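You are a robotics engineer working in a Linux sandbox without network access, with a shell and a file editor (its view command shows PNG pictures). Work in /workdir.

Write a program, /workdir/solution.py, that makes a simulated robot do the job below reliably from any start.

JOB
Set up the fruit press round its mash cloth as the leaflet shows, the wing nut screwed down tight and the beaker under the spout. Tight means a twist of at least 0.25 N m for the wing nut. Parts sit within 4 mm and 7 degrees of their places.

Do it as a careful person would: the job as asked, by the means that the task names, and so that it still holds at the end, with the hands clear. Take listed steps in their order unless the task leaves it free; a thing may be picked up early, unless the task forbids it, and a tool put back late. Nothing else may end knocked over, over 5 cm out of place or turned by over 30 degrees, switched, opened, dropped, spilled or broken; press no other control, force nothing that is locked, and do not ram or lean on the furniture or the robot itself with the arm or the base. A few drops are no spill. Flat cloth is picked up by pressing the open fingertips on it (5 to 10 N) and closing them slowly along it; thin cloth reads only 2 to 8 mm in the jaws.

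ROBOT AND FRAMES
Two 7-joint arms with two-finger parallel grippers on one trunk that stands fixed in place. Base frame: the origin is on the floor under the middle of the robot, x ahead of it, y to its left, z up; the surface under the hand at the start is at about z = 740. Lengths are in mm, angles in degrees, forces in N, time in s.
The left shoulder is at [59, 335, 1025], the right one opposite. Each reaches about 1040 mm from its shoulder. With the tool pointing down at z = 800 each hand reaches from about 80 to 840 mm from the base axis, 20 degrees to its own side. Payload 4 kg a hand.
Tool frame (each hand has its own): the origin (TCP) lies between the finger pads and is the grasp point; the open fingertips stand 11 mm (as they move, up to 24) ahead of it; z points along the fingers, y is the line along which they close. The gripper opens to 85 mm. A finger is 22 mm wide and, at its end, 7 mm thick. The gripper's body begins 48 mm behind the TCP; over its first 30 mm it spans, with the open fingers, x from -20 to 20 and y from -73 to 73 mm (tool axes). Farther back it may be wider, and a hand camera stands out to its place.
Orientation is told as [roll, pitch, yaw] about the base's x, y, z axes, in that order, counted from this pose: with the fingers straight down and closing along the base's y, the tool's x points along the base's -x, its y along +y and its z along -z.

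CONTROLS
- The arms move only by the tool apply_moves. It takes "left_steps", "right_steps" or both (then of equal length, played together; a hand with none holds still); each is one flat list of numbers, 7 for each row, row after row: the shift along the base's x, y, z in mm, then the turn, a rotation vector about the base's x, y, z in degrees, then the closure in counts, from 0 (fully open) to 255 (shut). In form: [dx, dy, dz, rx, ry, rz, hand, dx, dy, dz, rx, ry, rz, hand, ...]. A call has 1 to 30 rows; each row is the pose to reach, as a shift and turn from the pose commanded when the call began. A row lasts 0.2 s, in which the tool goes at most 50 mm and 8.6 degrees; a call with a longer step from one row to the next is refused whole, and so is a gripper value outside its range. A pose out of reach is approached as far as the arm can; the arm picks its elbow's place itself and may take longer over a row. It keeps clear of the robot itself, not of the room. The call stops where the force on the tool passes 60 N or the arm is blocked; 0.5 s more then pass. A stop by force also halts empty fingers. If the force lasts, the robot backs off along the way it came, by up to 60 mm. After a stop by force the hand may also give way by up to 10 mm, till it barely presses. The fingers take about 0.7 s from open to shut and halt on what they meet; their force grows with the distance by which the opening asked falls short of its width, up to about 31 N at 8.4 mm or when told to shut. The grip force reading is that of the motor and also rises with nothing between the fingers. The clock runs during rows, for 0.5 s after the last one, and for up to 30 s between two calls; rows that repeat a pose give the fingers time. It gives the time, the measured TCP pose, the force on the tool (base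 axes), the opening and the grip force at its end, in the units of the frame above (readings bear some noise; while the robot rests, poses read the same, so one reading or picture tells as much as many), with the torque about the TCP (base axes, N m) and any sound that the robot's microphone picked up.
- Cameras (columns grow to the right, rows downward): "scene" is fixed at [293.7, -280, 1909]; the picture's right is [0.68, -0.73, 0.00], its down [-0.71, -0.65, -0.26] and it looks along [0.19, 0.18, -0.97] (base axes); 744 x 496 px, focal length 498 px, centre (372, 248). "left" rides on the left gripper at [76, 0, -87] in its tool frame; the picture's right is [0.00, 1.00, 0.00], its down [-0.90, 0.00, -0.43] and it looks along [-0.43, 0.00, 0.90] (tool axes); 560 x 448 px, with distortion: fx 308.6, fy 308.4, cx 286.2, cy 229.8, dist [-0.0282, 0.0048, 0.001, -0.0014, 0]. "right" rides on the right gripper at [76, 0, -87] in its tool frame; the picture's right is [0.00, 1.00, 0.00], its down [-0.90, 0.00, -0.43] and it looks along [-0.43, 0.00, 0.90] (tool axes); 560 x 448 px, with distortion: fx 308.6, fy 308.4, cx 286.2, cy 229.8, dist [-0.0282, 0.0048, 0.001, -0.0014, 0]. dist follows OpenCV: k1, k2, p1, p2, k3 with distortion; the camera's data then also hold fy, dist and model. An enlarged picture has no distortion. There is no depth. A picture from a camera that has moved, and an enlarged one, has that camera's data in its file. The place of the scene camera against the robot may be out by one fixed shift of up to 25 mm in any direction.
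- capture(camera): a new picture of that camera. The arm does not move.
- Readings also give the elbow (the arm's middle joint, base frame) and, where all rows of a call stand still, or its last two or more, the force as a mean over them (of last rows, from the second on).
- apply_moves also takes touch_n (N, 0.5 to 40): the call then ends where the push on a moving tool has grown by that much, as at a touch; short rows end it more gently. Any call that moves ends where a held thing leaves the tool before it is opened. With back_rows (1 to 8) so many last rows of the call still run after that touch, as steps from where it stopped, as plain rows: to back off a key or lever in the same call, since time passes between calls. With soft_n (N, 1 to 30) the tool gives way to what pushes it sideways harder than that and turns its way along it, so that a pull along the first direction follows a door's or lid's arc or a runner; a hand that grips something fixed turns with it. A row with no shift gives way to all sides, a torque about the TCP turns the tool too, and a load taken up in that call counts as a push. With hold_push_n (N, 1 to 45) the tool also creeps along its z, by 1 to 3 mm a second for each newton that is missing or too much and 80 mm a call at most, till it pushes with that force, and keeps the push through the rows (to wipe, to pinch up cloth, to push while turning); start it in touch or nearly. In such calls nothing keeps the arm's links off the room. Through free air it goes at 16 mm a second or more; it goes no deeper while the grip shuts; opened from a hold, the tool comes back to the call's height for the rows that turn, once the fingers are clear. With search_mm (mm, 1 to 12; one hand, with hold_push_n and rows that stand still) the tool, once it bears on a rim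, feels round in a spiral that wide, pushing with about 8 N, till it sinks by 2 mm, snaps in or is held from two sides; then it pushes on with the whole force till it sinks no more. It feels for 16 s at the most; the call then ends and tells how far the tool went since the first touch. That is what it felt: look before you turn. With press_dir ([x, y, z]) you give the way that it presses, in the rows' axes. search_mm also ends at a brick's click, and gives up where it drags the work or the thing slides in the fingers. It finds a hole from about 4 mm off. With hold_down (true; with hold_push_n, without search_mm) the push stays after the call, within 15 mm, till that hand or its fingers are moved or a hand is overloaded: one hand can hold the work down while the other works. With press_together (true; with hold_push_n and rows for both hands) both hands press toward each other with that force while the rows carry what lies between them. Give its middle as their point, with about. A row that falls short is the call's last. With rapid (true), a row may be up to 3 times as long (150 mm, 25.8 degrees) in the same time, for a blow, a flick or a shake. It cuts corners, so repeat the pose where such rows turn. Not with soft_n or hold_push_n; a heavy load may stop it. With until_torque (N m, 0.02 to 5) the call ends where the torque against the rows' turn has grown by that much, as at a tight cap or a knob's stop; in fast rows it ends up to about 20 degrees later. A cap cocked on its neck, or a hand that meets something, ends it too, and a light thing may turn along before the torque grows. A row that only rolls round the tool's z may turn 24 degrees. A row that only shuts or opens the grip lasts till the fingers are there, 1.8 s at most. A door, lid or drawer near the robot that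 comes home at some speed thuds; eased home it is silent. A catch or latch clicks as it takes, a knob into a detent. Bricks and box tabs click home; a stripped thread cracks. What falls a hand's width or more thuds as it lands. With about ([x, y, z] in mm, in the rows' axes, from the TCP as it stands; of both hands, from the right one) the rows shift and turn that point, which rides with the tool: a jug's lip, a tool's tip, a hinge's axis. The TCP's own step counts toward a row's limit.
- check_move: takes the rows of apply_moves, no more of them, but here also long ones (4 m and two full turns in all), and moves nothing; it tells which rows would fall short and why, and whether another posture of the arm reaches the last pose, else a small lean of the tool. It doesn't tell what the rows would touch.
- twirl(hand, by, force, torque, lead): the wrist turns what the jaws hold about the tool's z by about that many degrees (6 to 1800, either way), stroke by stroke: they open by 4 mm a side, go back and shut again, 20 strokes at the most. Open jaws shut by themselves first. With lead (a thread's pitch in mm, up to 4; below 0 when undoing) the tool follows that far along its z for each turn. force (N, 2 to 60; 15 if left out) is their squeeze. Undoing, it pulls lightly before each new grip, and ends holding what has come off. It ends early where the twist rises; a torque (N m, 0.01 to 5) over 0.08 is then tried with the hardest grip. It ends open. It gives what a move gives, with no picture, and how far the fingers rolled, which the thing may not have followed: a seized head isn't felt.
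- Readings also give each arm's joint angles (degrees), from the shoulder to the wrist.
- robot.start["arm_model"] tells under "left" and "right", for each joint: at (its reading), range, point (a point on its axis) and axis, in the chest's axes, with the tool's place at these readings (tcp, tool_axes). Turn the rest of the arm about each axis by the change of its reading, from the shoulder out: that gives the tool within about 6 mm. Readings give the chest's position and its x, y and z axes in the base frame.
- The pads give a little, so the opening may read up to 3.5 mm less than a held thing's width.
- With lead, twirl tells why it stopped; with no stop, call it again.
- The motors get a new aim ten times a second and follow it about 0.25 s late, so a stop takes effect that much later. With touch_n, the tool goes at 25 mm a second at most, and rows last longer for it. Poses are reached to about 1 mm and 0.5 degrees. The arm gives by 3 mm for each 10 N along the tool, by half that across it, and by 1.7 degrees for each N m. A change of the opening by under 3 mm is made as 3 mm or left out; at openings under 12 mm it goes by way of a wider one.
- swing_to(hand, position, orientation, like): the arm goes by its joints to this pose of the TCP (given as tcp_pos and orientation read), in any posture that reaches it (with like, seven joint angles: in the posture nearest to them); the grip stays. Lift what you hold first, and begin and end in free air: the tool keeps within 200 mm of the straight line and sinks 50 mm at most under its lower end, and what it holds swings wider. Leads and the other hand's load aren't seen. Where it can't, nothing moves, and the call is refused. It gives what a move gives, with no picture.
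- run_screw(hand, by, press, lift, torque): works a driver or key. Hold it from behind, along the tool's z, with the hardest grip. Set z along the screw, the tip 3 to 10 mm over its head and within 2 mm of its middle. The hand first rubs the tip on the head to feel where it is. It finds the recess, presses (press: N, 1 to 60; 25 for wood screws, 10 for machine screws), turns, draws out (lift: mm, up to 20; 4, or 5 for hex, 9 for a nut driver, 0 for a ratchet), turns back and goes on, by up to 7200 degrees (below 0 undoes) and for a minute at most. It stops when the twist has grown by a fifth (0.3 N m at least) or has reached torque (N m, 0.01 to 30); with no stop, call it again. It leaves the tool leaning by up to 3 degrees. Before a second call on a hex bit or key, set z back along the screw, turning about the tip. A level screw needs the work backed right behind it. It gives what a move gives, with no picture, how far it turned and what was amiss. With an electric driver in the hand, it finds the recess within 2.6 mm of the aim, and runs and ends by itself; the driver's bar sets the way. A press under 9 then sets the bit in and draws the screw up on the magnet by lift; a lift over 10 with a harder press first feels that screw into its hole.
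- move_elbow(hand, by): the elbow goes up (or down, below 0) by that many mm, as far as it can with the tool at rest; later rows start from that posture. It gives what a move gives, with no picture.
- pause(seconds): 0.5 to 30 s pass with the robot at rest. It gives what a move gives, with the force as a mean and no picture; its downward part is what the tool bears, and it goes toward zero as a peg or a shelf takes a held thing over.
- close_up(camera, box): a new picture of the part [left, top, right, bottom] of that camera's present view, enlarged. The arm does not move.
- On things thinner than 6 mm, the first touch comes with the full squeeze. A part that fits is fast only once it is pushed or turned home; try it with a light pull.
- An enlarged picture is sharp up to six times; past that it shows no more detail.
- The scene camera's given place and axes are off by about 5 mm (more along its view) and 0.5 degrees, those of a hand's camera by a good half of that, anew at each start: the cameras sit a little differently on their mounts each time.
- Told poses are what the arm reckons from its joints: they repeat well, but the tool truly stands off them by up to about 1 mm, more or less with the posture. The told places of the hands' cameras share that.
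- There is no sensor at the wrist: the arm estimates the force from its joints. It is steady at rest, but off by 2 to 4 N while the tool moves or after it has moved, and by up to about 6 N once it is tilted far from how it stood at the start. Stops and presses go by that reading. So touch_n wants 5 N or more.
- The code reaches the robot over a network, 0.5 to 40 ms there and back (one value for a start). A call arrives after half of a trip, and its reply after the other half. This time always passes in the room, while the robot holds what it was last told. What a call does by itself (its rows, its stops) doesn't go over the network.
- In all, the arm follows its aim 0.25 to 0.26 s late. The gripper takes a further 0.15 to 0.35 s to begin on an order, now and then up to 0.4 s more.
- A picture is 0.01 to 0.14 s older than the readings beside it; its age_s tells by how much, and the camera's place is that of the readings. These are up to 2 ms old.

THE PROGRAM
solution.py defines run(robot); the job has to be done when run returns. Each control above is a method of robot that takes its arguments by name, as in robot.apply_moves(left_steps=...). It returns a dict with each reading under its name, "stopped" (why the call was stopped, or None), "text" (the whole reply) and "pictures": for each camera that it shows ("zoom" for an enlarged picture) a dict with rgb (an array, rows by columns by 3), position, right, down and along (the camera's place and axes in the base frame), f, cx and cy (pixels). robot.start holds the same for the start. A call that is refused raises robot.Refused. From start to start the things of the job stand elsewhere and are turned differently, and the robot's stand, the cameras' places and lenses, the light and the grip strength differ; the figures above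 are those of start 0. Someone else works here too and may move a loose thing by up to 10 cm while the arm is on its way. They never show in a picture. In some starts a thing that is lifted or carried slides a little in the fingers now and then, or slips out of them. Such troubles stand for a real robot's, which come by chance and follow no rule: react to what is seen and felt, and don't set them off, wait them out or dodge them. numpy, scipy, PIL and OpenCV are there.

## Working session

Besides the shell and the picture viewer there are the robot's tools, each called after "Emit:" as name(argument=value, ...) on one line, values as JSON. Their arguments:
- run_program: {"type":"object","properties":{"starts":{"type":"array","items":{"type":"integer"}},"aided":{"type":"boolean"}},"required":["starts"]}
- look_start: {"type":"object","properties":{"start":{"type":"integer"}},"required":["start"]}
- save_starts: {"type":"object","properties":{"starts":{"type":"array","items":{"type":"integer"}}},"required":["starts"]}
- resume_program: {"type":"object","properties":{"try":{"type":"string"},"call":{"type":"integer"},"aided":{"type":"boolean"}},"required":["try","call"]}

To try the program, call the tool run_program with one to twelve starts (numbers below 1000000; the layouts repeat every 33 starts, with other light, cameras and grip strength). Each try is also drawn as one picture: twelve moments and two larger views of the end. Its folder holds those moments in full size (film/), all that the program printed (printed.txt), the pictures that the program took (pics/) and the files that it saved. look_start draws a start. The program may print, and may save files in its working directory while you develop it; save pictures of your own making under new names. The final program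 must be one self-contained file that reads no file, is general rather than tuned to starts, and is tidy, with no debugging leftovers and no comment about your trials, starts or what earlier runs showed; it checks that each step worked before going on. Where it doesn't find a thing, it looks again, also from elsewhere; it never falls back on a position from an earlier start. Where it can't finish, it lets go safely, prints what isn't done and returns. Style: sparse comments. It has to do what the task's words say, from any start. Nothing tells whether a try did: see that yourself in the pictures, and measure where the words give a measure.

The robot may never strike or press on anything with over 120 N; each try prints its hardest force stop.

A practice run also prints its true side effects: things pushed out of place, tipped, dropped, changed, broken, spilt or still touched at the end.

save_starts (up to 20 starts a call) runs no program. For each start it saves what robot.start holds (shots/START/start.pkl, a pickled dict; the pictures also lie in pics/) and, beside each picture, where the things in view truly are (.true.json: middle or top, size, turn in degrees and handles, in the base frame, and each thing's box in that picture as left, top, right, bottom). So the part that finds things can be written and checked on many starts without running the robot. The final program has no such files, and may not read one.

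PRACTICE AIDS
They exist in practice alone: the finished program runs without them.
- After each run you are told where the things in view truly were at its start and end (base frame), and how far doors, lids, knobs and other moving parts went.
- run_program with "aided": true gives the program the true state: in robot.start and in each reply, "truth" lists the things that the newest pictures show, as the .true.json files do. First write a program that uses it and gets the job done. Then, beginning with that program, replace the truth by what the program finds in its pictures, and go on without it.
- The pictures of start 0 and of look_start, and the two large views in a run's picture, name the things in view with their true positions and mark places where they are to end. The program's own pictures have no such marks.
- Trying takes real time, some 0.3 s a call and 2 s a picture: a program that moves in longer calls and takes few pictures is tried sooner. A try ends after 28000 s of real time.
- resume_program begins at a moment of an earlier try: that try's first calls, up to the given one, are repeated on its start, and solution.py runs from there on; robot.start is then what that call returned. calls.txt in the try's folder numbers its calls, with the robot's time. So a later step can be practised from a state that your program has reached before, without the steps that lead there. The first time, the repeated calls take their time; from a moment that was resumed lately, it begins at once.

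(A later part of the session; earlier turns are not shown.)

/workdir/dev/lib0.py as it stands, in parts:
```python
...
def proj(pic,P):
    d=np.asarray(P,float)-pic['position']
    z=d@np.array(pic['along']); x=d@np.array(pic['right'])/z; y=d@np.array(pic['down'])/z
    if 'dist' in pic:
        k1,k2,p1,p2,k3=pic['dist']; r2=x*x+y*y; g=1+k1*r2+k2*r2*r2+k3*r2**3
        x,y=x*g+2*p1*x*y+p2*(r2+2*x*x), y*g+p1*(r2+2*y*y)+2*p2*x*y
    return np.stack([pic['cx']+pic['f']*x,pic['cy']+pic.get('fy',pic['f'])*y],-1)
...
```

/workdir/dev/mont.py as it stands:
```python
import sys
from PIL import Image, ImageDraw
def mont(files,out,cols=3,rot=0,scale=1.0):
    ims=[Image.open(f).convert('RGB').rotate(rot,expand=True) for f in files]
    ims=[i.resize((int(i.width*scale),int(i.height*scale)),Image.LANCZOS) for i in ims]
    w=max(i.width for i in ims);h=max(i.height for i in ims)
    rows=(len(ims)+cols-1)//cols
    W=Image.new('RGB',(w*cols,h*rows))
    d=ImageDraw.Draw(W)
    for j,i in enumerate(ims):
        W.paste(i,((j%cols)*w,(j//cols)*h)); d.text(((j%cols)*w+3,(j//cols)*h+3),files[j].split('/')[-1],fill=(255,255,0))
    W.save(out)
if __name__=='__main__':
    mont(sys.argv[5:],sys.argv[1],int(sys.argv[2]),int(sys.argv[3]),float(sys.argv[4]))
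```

View /tmp/m.png

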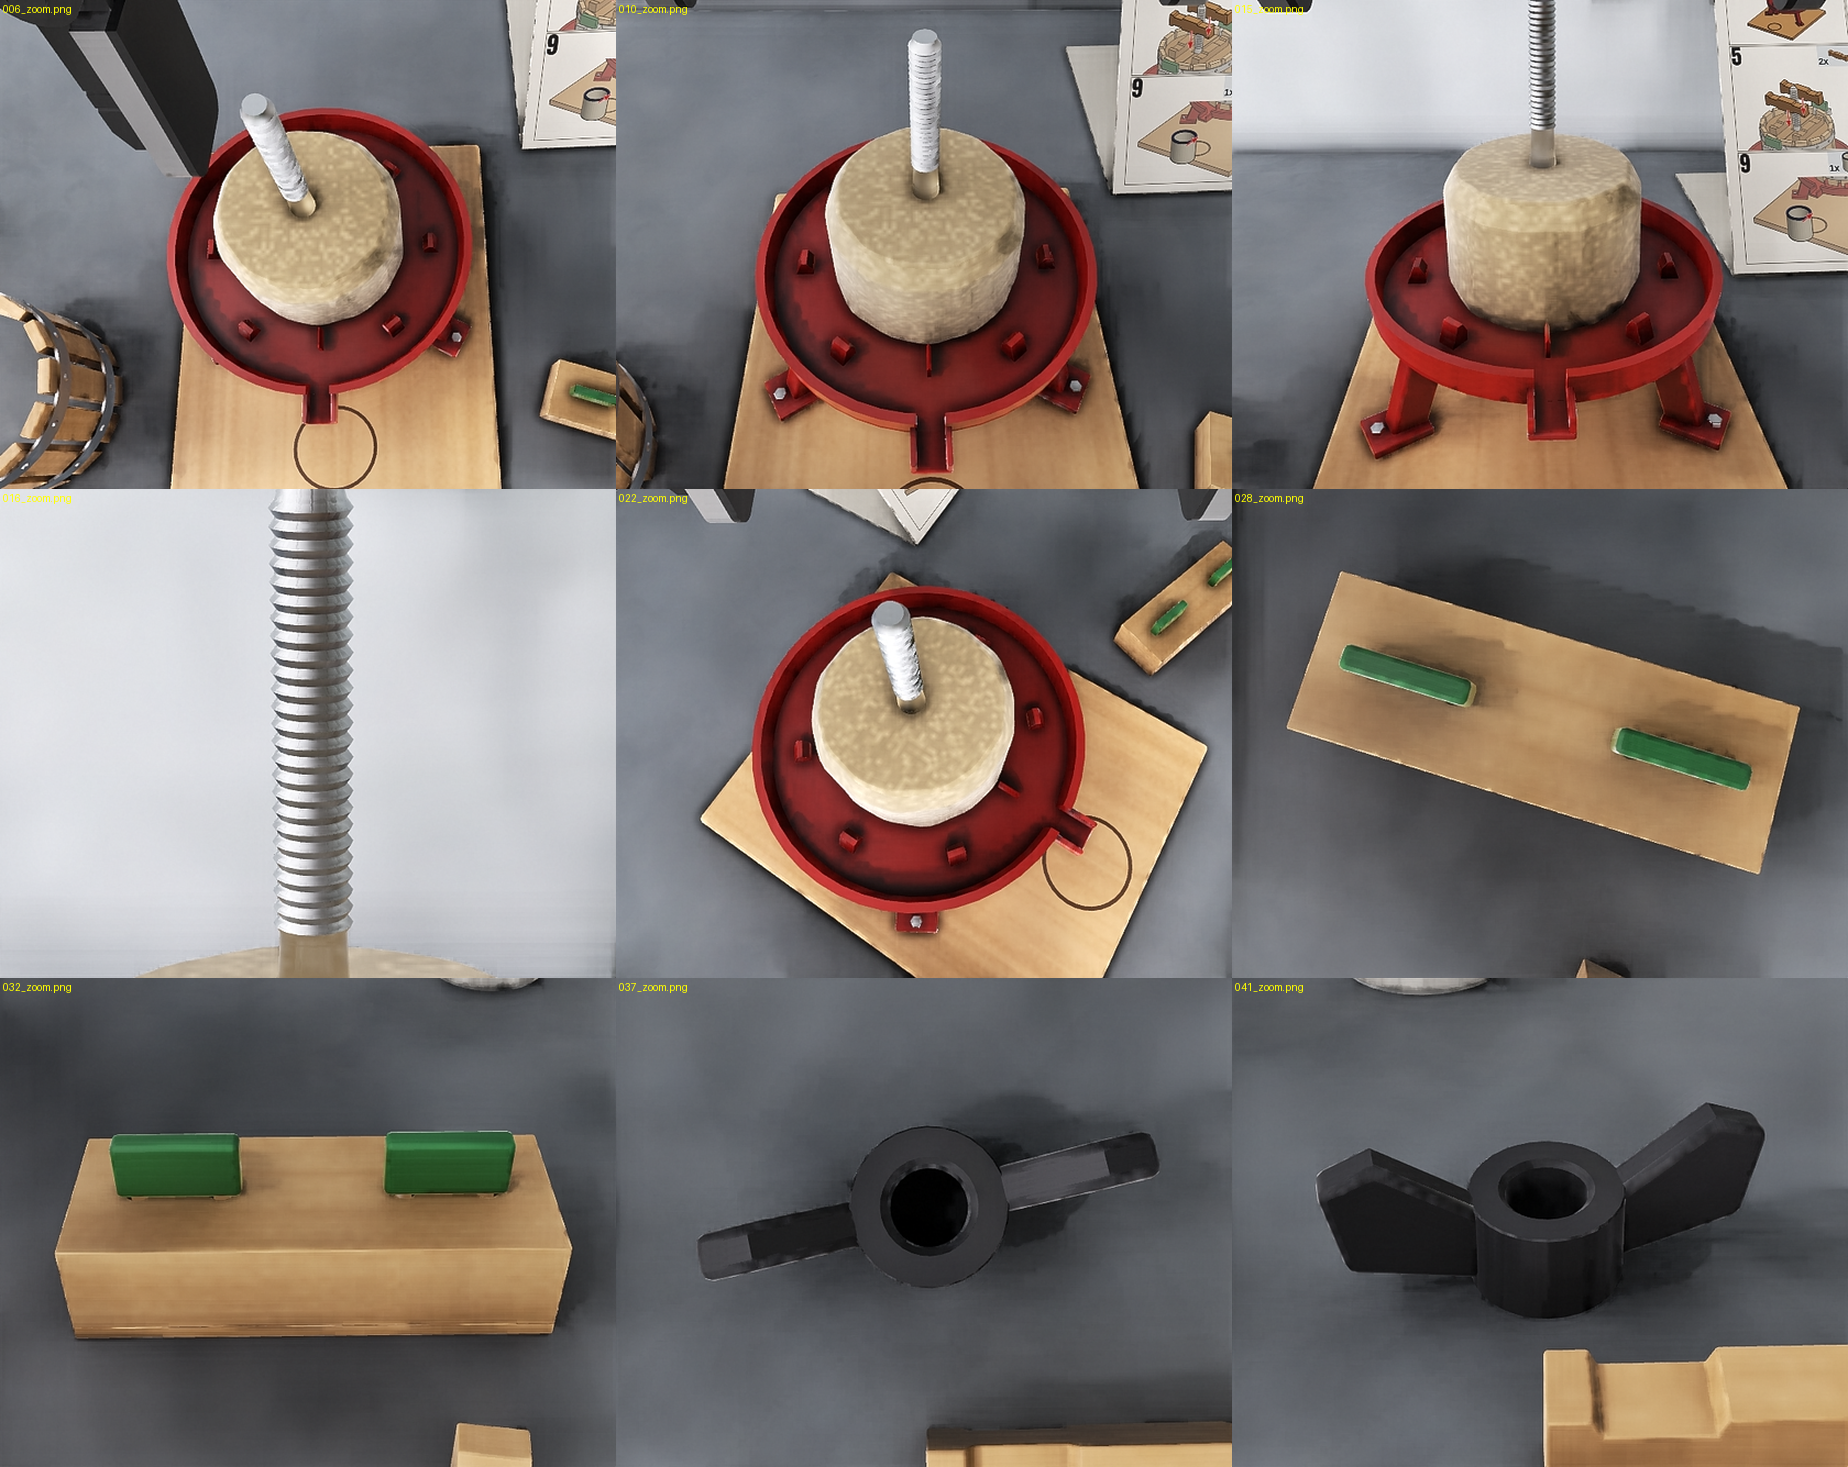

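View /tmp/m2.png

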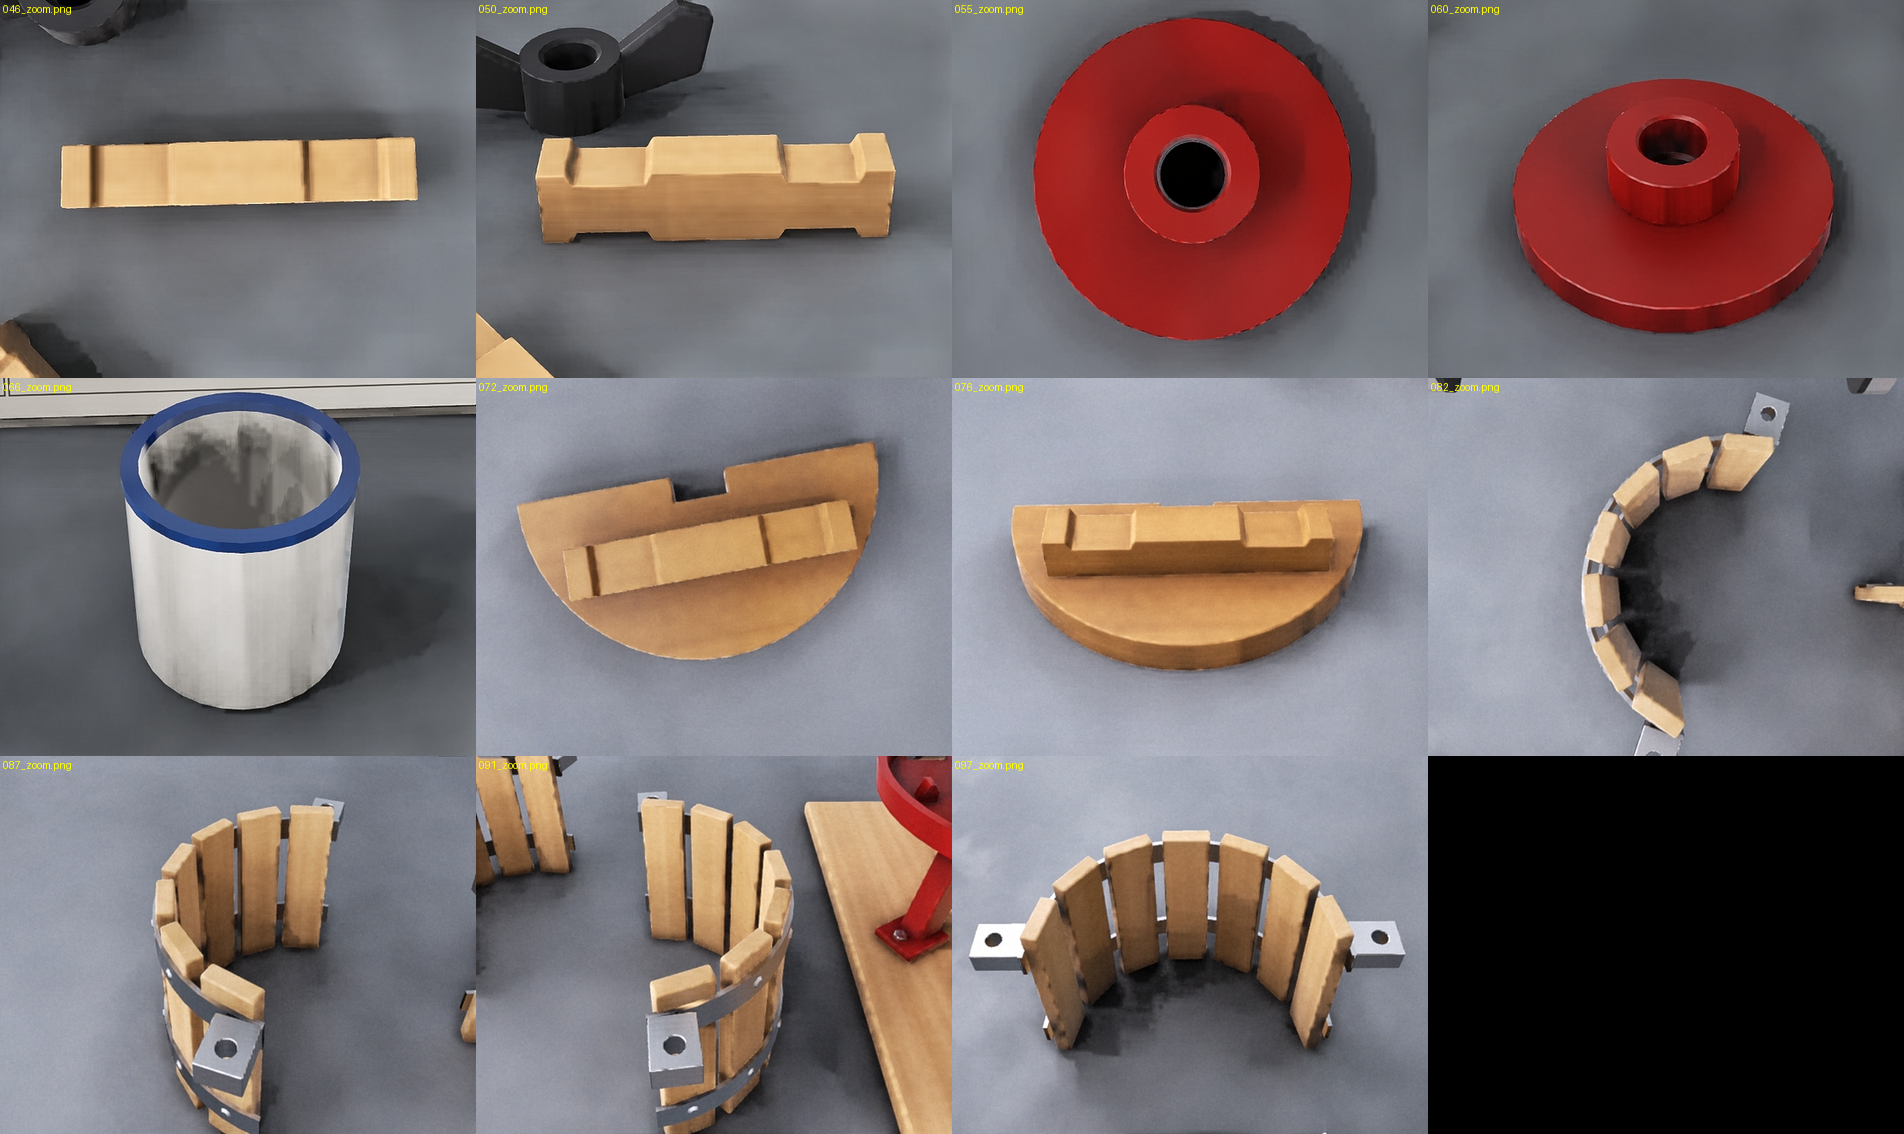

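```bash
cd /workdir; python3 - <<'E'
import pickle, json, numpy as np
for i in range(20):
    s=pickle.load(open(f'shots/{i}/start.pkl','rb'))
    T=json.load(open(f'shots/{i}/pics/000_scene.true.json'))['things']
    b=[t for t in T if t['name']=='press base']
    L=[]
    for c in ['scene','left','right']:
        L+=[t for t in json.load(open(f'shots/{i}/pics/000_{c}.true.json'))['things'] if t['name'] not in ('press base','basket half','half board','juice beaker','locking staple','notched block','pressure plate','staple block','wing nut')]
    print(i,s['chest position'],s['left_tcp_pos'],s['left_orientation'],s['right_tcp_pos'],s['right_orientation'],s['left_joint angles'],s['right_joint angles'],np.round(s['pictures']['scene']['position']),s['pictures']['scene']['f'],s['pictures']['left']['f'],s['pictures']['right']['f'], L)
    if b:
        y=np.radians(b[0]['yaw']); sp=np.array(b[0]['centre'][:2])+32*np.array([-np.sin(y),np.cos(y)])
        print('     spindle',sp.round(),'dist R',np.hypot(*(sp-[59,-335])).round(),'L',np.hypot(*(sp-[59,335])).round(), b[0]['foot_top_z'])
E
python3 dev/mont.py /tmp/m.png 4 0 0.65 shots/{6,7,8,9,10,11,12,13,14,15,16,17,18,19}/pics/000_scene.png
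```

```text
0 [0.0, 0.0, 1024.7] [428.3, 167.2, 1132.5] [0.0, 0.0, 0.0] [408.7, -210.2, 1105.0] [0.0, 0.0, 0.0] [-6.6, 16.4, -42.6, 75.7, 11.0, 92.1, 145.6] [-22.0, 12.7, -51.4, 86.2, 9.9, 85.8, 150.6] [ 294. -280. 1909.] 498.5 308.6 308.6 []
     spindle [658. -42.] dist R 667.0 L 708.0 [740.0, 986.0]
1 [-0.2, -0.0, 1024.8] [390.5, 242.4, 1133.6] [0.0, 0.0, 0.0] [505.2, -202.0, 1038.2] [0.0, -0.1, -0.1] [3.5, 4.2, -12.2, 86.2, 0.9, 89.7, 164.4] [-12.5, 28.4, -46.4, 79.6, 20.5, 80.5, 146.2] [ 347.  316. 1878.] 419.4 308.6 308.6 []
     spindle [747. -35.] dist R 751.0 L 782.0 [740.0, 986.0]
2 [0.1, 0.1, 1024.8] [487.8, 238.5, 1066.9] [0.0, 0.1, 0.1] [441.3, -128.6, 1065.2] [0.1, 0.0, 0.0] [-6.8, 19.9, -27.2, 80.7, 9.0, 81.7, 159.7] [0.9, 21.0, -39.2, 82.0, 13.2, 81.6, 139.9] [ 278.  227. 1871.] 464.6 308.6 308.6 []
     spindle [484.  34.] dist R 563.0 L 521.0 [740.0, 986.0]
3 [0.0, -0.1, 1024.6] [410.1, 208.1, 1125.9] [0.1, 0.1, 0.0] [431.2, -158.9, 1065.9] [0.1, 0.1, 0.0] [3.0, 8.7, -19.3, 82.9, 2.9, 89.0, 157.9] [-7.5, 18.9, -44.6, 85.8, 13.2, 80.8, 142.4] [ 340. -200. 1902.] 575.3 308.6 308.6 []
     spindle [675.  12.] dist R 707.0 L 696.0 [740.0, 986.0]
4 [-0.1, -0.1, 1025.0] [434.2, 327.6, 1094.5] [0.0, -0.1, 0.0] [474.6, -561.8, 1111.0] [0.0, 0.0, 0.0] [61.0, 22.9, 88.6, 90.1, -23.0, 89.3, -152.3] [-6.8, 24.5, 38.3, 67.3, -14.9, 92.9, -138.3] [ 324. -265. 1945.] 591.8 308.6 308.6 []
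     spindle [657. 103.] dist R 741.0 L 641.0 [740.0, 986.0]
5 [-0.0, 0.2, 1024.9] [436.7, 144.8, 1045.9] [0.0, 0.0, 0.0] [434.6, -151.5, 1065.9] [0.0, -0.1, 0.0] [0.2, 19.4, -36.2, 87.0, 11.6, 77.4, 142.7] [-4.3, 19.1, -41.6, 84.9, 12.7, 80.8, 142.2] [ 230. -348. 1848.] 460.0 308.6 308.6 []
     spindle [644. -43.] dist R 654.0 L 697.0 [740.0, 986.0]
6 [-0.1, 0.1, 1025.0] [503.5, 425.3, 1093.3] [0.0, 0.0, 0.0] [450.5, -91.2, 1101.0] [0.0, 0.0, 0.0] [23.3, 25.4, 58.0, 75.5, -21.3, 90.4, -148.1] [16.8, 21.7, -22.8, 71.2, 8.2, 88.7, 141.6] [ 288.  101. 1886.] 674.8 308.6 308.6 []
     spindle [577.  82.] dist R 665.0 L 577.0 [740.0, 986.0]
7 [0.1, 0.0, 1024.6] [440.8, 318.2, 1043.1] [0.0, -0.1, 0.0] [374.6, -32.3, 1064.7] [0.0, 0.0, 0.1] [123.8, -26.8, 98.3, 96.8, 26.9, 80.1, 150.6] [39.4, 17.2, -5.3, 82.5, 1.6, 80.3, 135.3] [  88. -282. 2200.] 681.4 308.6 308.6 []
     spindle [669.  89.] dist R 743.0 L 658.0 [740.0, 986.0]
8 [-0.0, -0.1, 1024.8] [435.9, 324.1, 1110.2] [0.0, -0.1, 0.0] [437.5, -142.0, 1128.0] [0.0, -0.2, -0.1] [49.7, 12.1, 62.0, 86.9, -10.7, 87.3, -167.8] [4.8, 17.3, -31.2, 73.5, 9.0, 91.5, 145.2] [ 269.  522. 2140.] 568.0 308.6 308.6 []
     spindle [644.  69.] dist R 711.0 L 643.0 [740.0, 986.0]
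9 [-0.1, -0.1, 1024.8] [489.5, 235.9, 1031.7] [0.0, 0.0, 0.0] [448.0, -103.3, 1064.2] [0.0, 0.0, 0.0] [-13.8, 23.4, -38.6, 85.2, 14.8, 76.6, 154.1] [13.7, 21.2, -24.5, 79.0, 8.7, 81.7, 142.0] [ 366. -116. 1889.] 483.0 308.6 308.6 []
     spindle [713.  27.] dist R 748.0 L 723.0 [740.0, 986.0]
10 [-0.1, 0.0, 1024.7] [448.1, 103.7, 1106.7] [0.0, 0.0, 0.0] [499.0, -214.5, 1052.3] [0.0, 0.0, 0.0] [15.0, 20.4, -23.2, 72.1, 7.9, 89.1, 143.0] [-14.6, 26.7, -46.8, 79.4, 19.3, 82.0, 148.3] [ 319. -378. 1851.] 443.2 308.6 308.6 []
     spindle [540. -38.] dist R 565.0 L 609.0 [740.0, 986.0]
11 [-0.2, -0.0, 1024.8] [405.7, 215.0, 1093.7] [0.0, 0.0, 0.0] [441.2, -129.8, 1065.4] [0.0, 0.0, -0.1] [1.3, 8.1, -19.8, 89.4, 2.8, 82.9, 158.8] [-0.3, 21.3, -40.8, 82.0, 13.9, 81.8, 139.3] [ 478. -810. 1501.] 480.1 308.6 308.6 []
     spindle [553.   1.] dist R 598.0 L 596.0 [740.0, 986.0]
12 [-0.2, -0.1, 1024.7] [497.2, 221.2, 1053.2] [0.0, -0.2, 0.1] [491.5, -230.8, 1057.3] [0.0, -0.1, 0.0] [-22.6, 31.2, -62.1, 79.9, 27.5, 84.7, 141.7] [-24.5, 30.0, -62.2, 80.6, 26.4, 84.8, 143.3] [ 248. -739. 2032.] 572.0 308.6 308.6 []
     spindle [598. -23.] dist R 623.0 L 647.0 [740.0, 986.0]
13 [0.3, 0.0, 1024.7] [430.7, 160.4, 1066.7] [0.0, 0.0, 0.0] [431.9, -156.4, 1075.5] [0.0, 0.0, 0.0] [1.4, 16.2, -30.9, 86.2, 8.3, 80.0, 147.3] [-5.6, 18.3, -42.4, 84.1, 12.4, 82.3, 143.0] [ 345. -301. 1897.] 490.9 308.6 308.6 []
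     spindle [660. -24.] dist R 677.0 L 700.0 [740.0, 986.0]
14 [-0.1, -0.1, 1024.8] [456.4, 295.2, 1084.3] [-0.1, 0.0, 0.0] [447.6, -104.9, 1059.2] [0.0, 0.0, 0.0] [-43.7, 30.4, -80.3, 84.4, 29.8, 89.8, 144.9] [13.5, 21.2, -24.5, 79.9, 8.7, 80.8, 142.1] [ 357. -316. 1889.] 483.6 308.6 308.6 []
     spindle [635.  80.] dist R 710.0 L 630.0 [740.0, 986.0]
15 [0.0, -0.1, 1024.7] [451.7, 303.0, 1095.4] [-0.1, -0.1, 0.1] [448.6, -101.8, 1110.3] [0.0, 0.0, -0.1] [130.3, -42.0, 77.5, 86.7, 41.6, 100.6, 132.4] [15.6, 20.6, -22.7, 71.0, 7.8, 89.9, 142.9] [ 204. -364. 2189.] 644.5 308.6 308.6 []
     spindle [662.  68.] dist R 725.0 L 659.0 [740.0, 986.0]
16 [0.1, -0.0, 1024.8] [433.7, 152.0, 1102.8] [0.0, 0.0, 0.0] [455.6, -297.3, 1108.6] [-0.1, 0.0, -0.2] [3.7, 16.2, -29.9, 79.2, 8.0, 86.7, 146.9] [-44.0, 33.2, -87.0, 80.5, 33.5, 96.3, 141.5] [ 299.  164. 1888.] 510.9 308.6 308.6 []
     spindle [ 659. -103.] dist R 643.0 L 742.0 [740.0, 986.0]
17 [0.0, -0.0, 1024.8] [445.2, 312.6, 1111.8] [-0.1, 0.0, -0.1] [524.5, -142.6, 1033.8] [0.0, -0.1, 0.0] [-47.2, 39.3, -98.4, 82.0, 39.7, 101.4, 135.9] [0.5, 31.9, -38.2, 72.3, 19.3, 82.1, 143.0] [ 423. -304. 1832.] 470.6 308.6 308.6 []
     spindle [667.  31.] dist R 710.0 L 680.0 [740.0, 986.0]
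18 [-0.2, -0.0, 1024.7] [471.4, 270.2, 1082.1] [0.0, 0.0, 0.0] [325.3, -555.0, 1060.4] [0.0, 0.0, 0.1] [-7.5, 15.7, -21.2, 82.6, 5.6, 82.7, 166.4] [-37.4, 5.7, 3.5, 97.8, -0.3, 76.5, -138.9] [ 371. -347. 1862.] 460.9 308.6 308.6 []
     spindle [635. -20.] dist R 657.0 L 677.0 [740.0, 986.0]
19 [-0.3, -0.1, 1025.0] [384.5, 252.3, 1112.6] [0.0, 0.0, 0.0] [442.7, -124.6, 1073.6] [0.0, -0.1, 0.1] [131.8, -40.7, 66.1, 92.9, 37.7, 103.0, 117.8] [1.8, 21.1, -38.8, 80.2, 13.2, 83.1, 139.7] [ 190.   46. 1856.] 598.1 308.6 308.6 []
     spindle [568.  30.] dist R 626.0 L 593.0 [740.0, 986.0]
```

View /tmp/m.png

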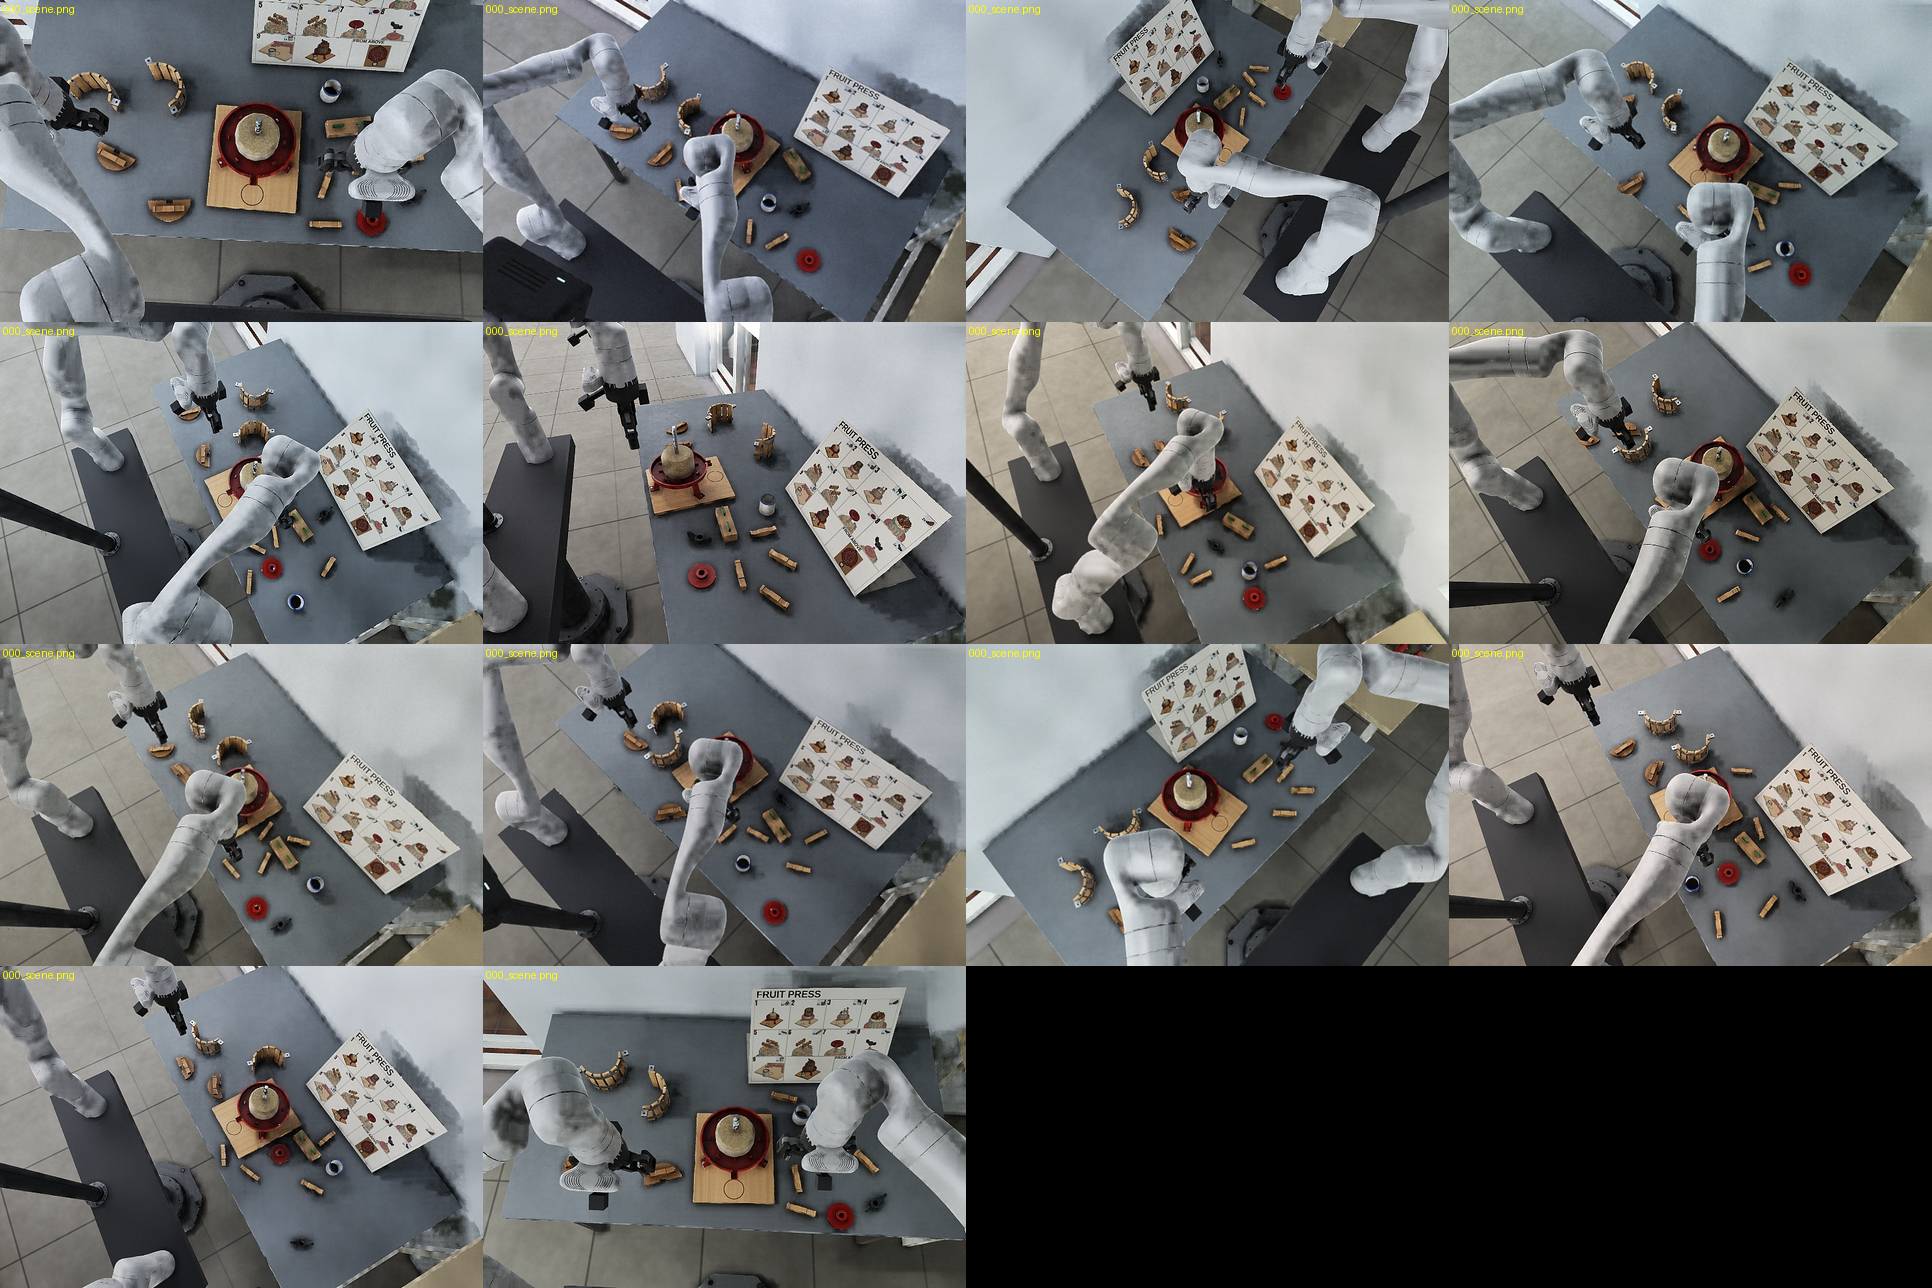

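```bash
cd /workdir; cat > dev/rect.py <<'E'
import numpy as np, cv2, pickle, sys
sys.path.insert(0,'/workdir/dev')
from lib0 import *
def rect(pic,O,ex,ey,xr,yr,s=5,grid=10):
    xs=np.arange(xr[0],xr[1],1/s); ys=np.arange(yr[1],yr[0],-1/s)
    X,Y=np.meshgrid(xs,ys)
    P=np.array(O,float)+X[...,None]*np.array(ex)+Y[...,None]*np.array(ey)
    uv=proj(pic,P.reshape(-1,3)).reshape(X.shape+(2,)).astype(np.float32)-0.5
    im=cv2.remap(pic['rgb'],uv[...,0],uv[...,1],cv2.INTER_CUBIC)
    ov=im.copy()
    for x in range(int(np.ceil(xr[0]/grid))*grid,int(xr[1]),grid):
        u=int(round((x-xr[0])*s)); cv2.line(ov,(u,0),(u,im.shape[0]),(0,255,255) if x else (255,255,0),1)
    for y in range(int(np.ceil(yr[0]/grid))*grid,int(yr[1]),grid):
        v=int(round((yr[1]-y)*s)); cv2.line(ov,(0,v),(im.shape[1],v),(0,255,255) if y else (255,255,0),1)
    im=cv2.addWeighted(im,0.7,ov,0.3,0)
    for x in range(int(np.ceil(xr[0]/grid))*grid,int(xr[1]),grid*(1 if s*grid>35 else 2)):
        cv2.putText(im,str(x),(int((x-xr[0])*s)-8,12),0,0.38,(255,255,0),1)
    for y in range(int(np.ceil(yr[0]/grid))*grid,int(yr[1]),grid*(1 if s*grid>25 else 2)):
        cv2.putText(im,str(y),(0,int((yr[1]-y)*s)+4),0,0.38,(255,255,0),1)
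    return im
def axes(yaw):
    c,s=np.cos(np.radians(yaw)),np.sin(np.radians(yaw)); return np.array([c,s,0]),np.array([-s,c,0]),np.array([0,0,1.])
def save(ims,out,cols=2):
    w=max(i.shape[1] for i in ims);h=max(i.shape[0] for i in ims)
    rows=(len(ims)+cols-1)//cols
    W=np.zeros((h*rows,w*cols,3),np.uint8)
    for j,i in enumerate(ims): W[(j//cols)*h:(j//cols)*h+i.shape[0],(j%cols)*w:(j%cols)*w+i.shape[1]]=i
    cv2.imwrite(out,W[...,::-1])
E
python3 - <<'E'
import sys; sys.path.insert(0,'/workdir/dev')
from rect import *
L=pickle.load(open('/workdir/runs/005_start0/log.pkl','rb'))
print([(i,l[0]) for i,l in enumerate(L)])
ims=[]
X,Y,Z=axes(91); ims.append(rect(L[8][2],[519,-443,760],X,Y,(-50,50),(-25,25),8,5))
ims.append(rect(L[9][2],np.array([519,-443,740])+7*Y,-X,Z,(-50,50),(-10,40),8,5))
X,Y,Z=axes(-77); ims.append(rect(L[6][2],[566,-403,758],X,Y,(-50,50),(-25,25),8,5))
ims.append(rect(L[7][2],np.array([566,-403,740])-3*Y,X,Z,(-50,50),(-10,40),8,5))
X,Y,Z=axes(-107); ims.append(rect(L[4][2],[551,-254,786],X,Y,(-50,50),(-25,25),8,5))
ims.append(rect(L[5][2],np.array([551,-254,740])-3*Y,X,Z,(-50,50),(10,60),8,5))
X,Y,Z=axes(0); ims.append(rect(L[10][2],[422,-517,760],X,Y,(-50,50),(-25,25),8,5))
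X,Y,Z=axes(-120); ims.append(rect(L[11][2],np.array([422,-517,740])-37*Y,X,Z,(-50,50),(-10,40),8,5))
save(ims,'/tmp/m.png')
E
```

```text
[(0, 'base'), (1, 'base'), (2, 'base'), (3, 'base'), (4, 'staple'), (5, 'staple'), (6, 'nut'), (7, 'nut'), (8, 'block'), (9, 'block'), (10, 'plate'), (11, 'plate'), (12, 'beaker'), (13, 'board'), (14, 'board'), (15, 'basket'), (16, 'basket'), (17, 'basket'), (18, 'basket')]
```

View /tmp/m.png

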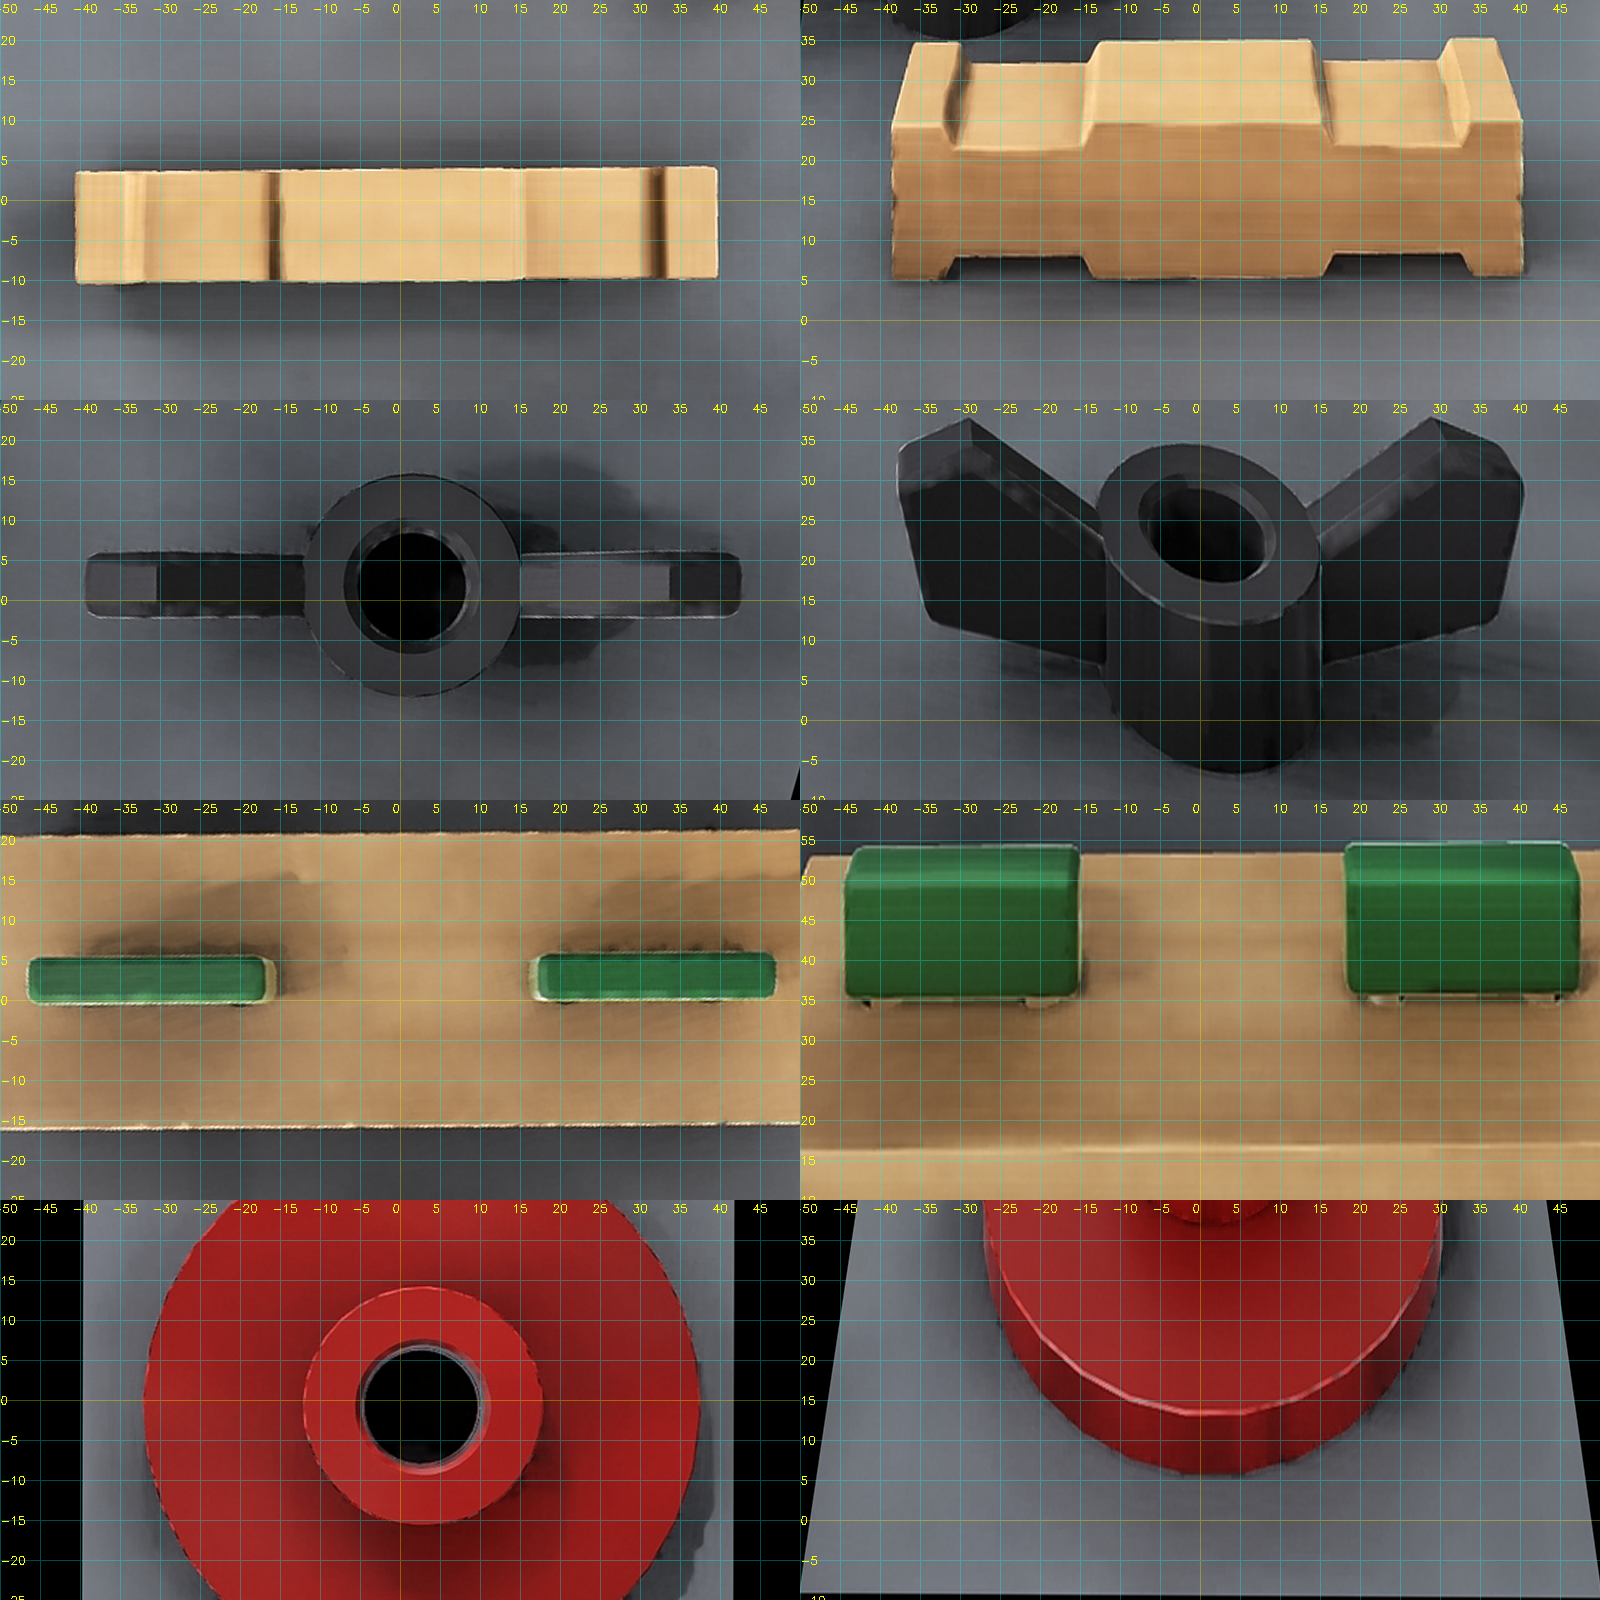

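```bash
cd /workdir; python3 - <<'E'
import sys; sys.path.insert(0,'/workdir/dev')
from rect import *
L=pickle.load(open('/workdir/runs/005_start0/log.pkl','rb'))
ims=[]
X,Y,Z=axes(-169); ims.append(rect(L[13][2],[433,345,766],Y,-X,(-65,65),(-40,40),7,5))
ims.append(rect(L[14][2],np.array([433,345,740])+4*X,-Y,Z,(-65,65),(-30,50),7,5))
X,Y,Z=axes(71); ims.append(rect(L[15][2],[635,293,832],-Y,X,(-90,90),(-50,50),5,5))
ims.append(rect(L[18][2],np.array([635,293,740])-31*X,-Y,Z,(-90,90),(10,120),5,5))
save(ims,'/tmp/m.png')
E
```

```text
(no output)
```

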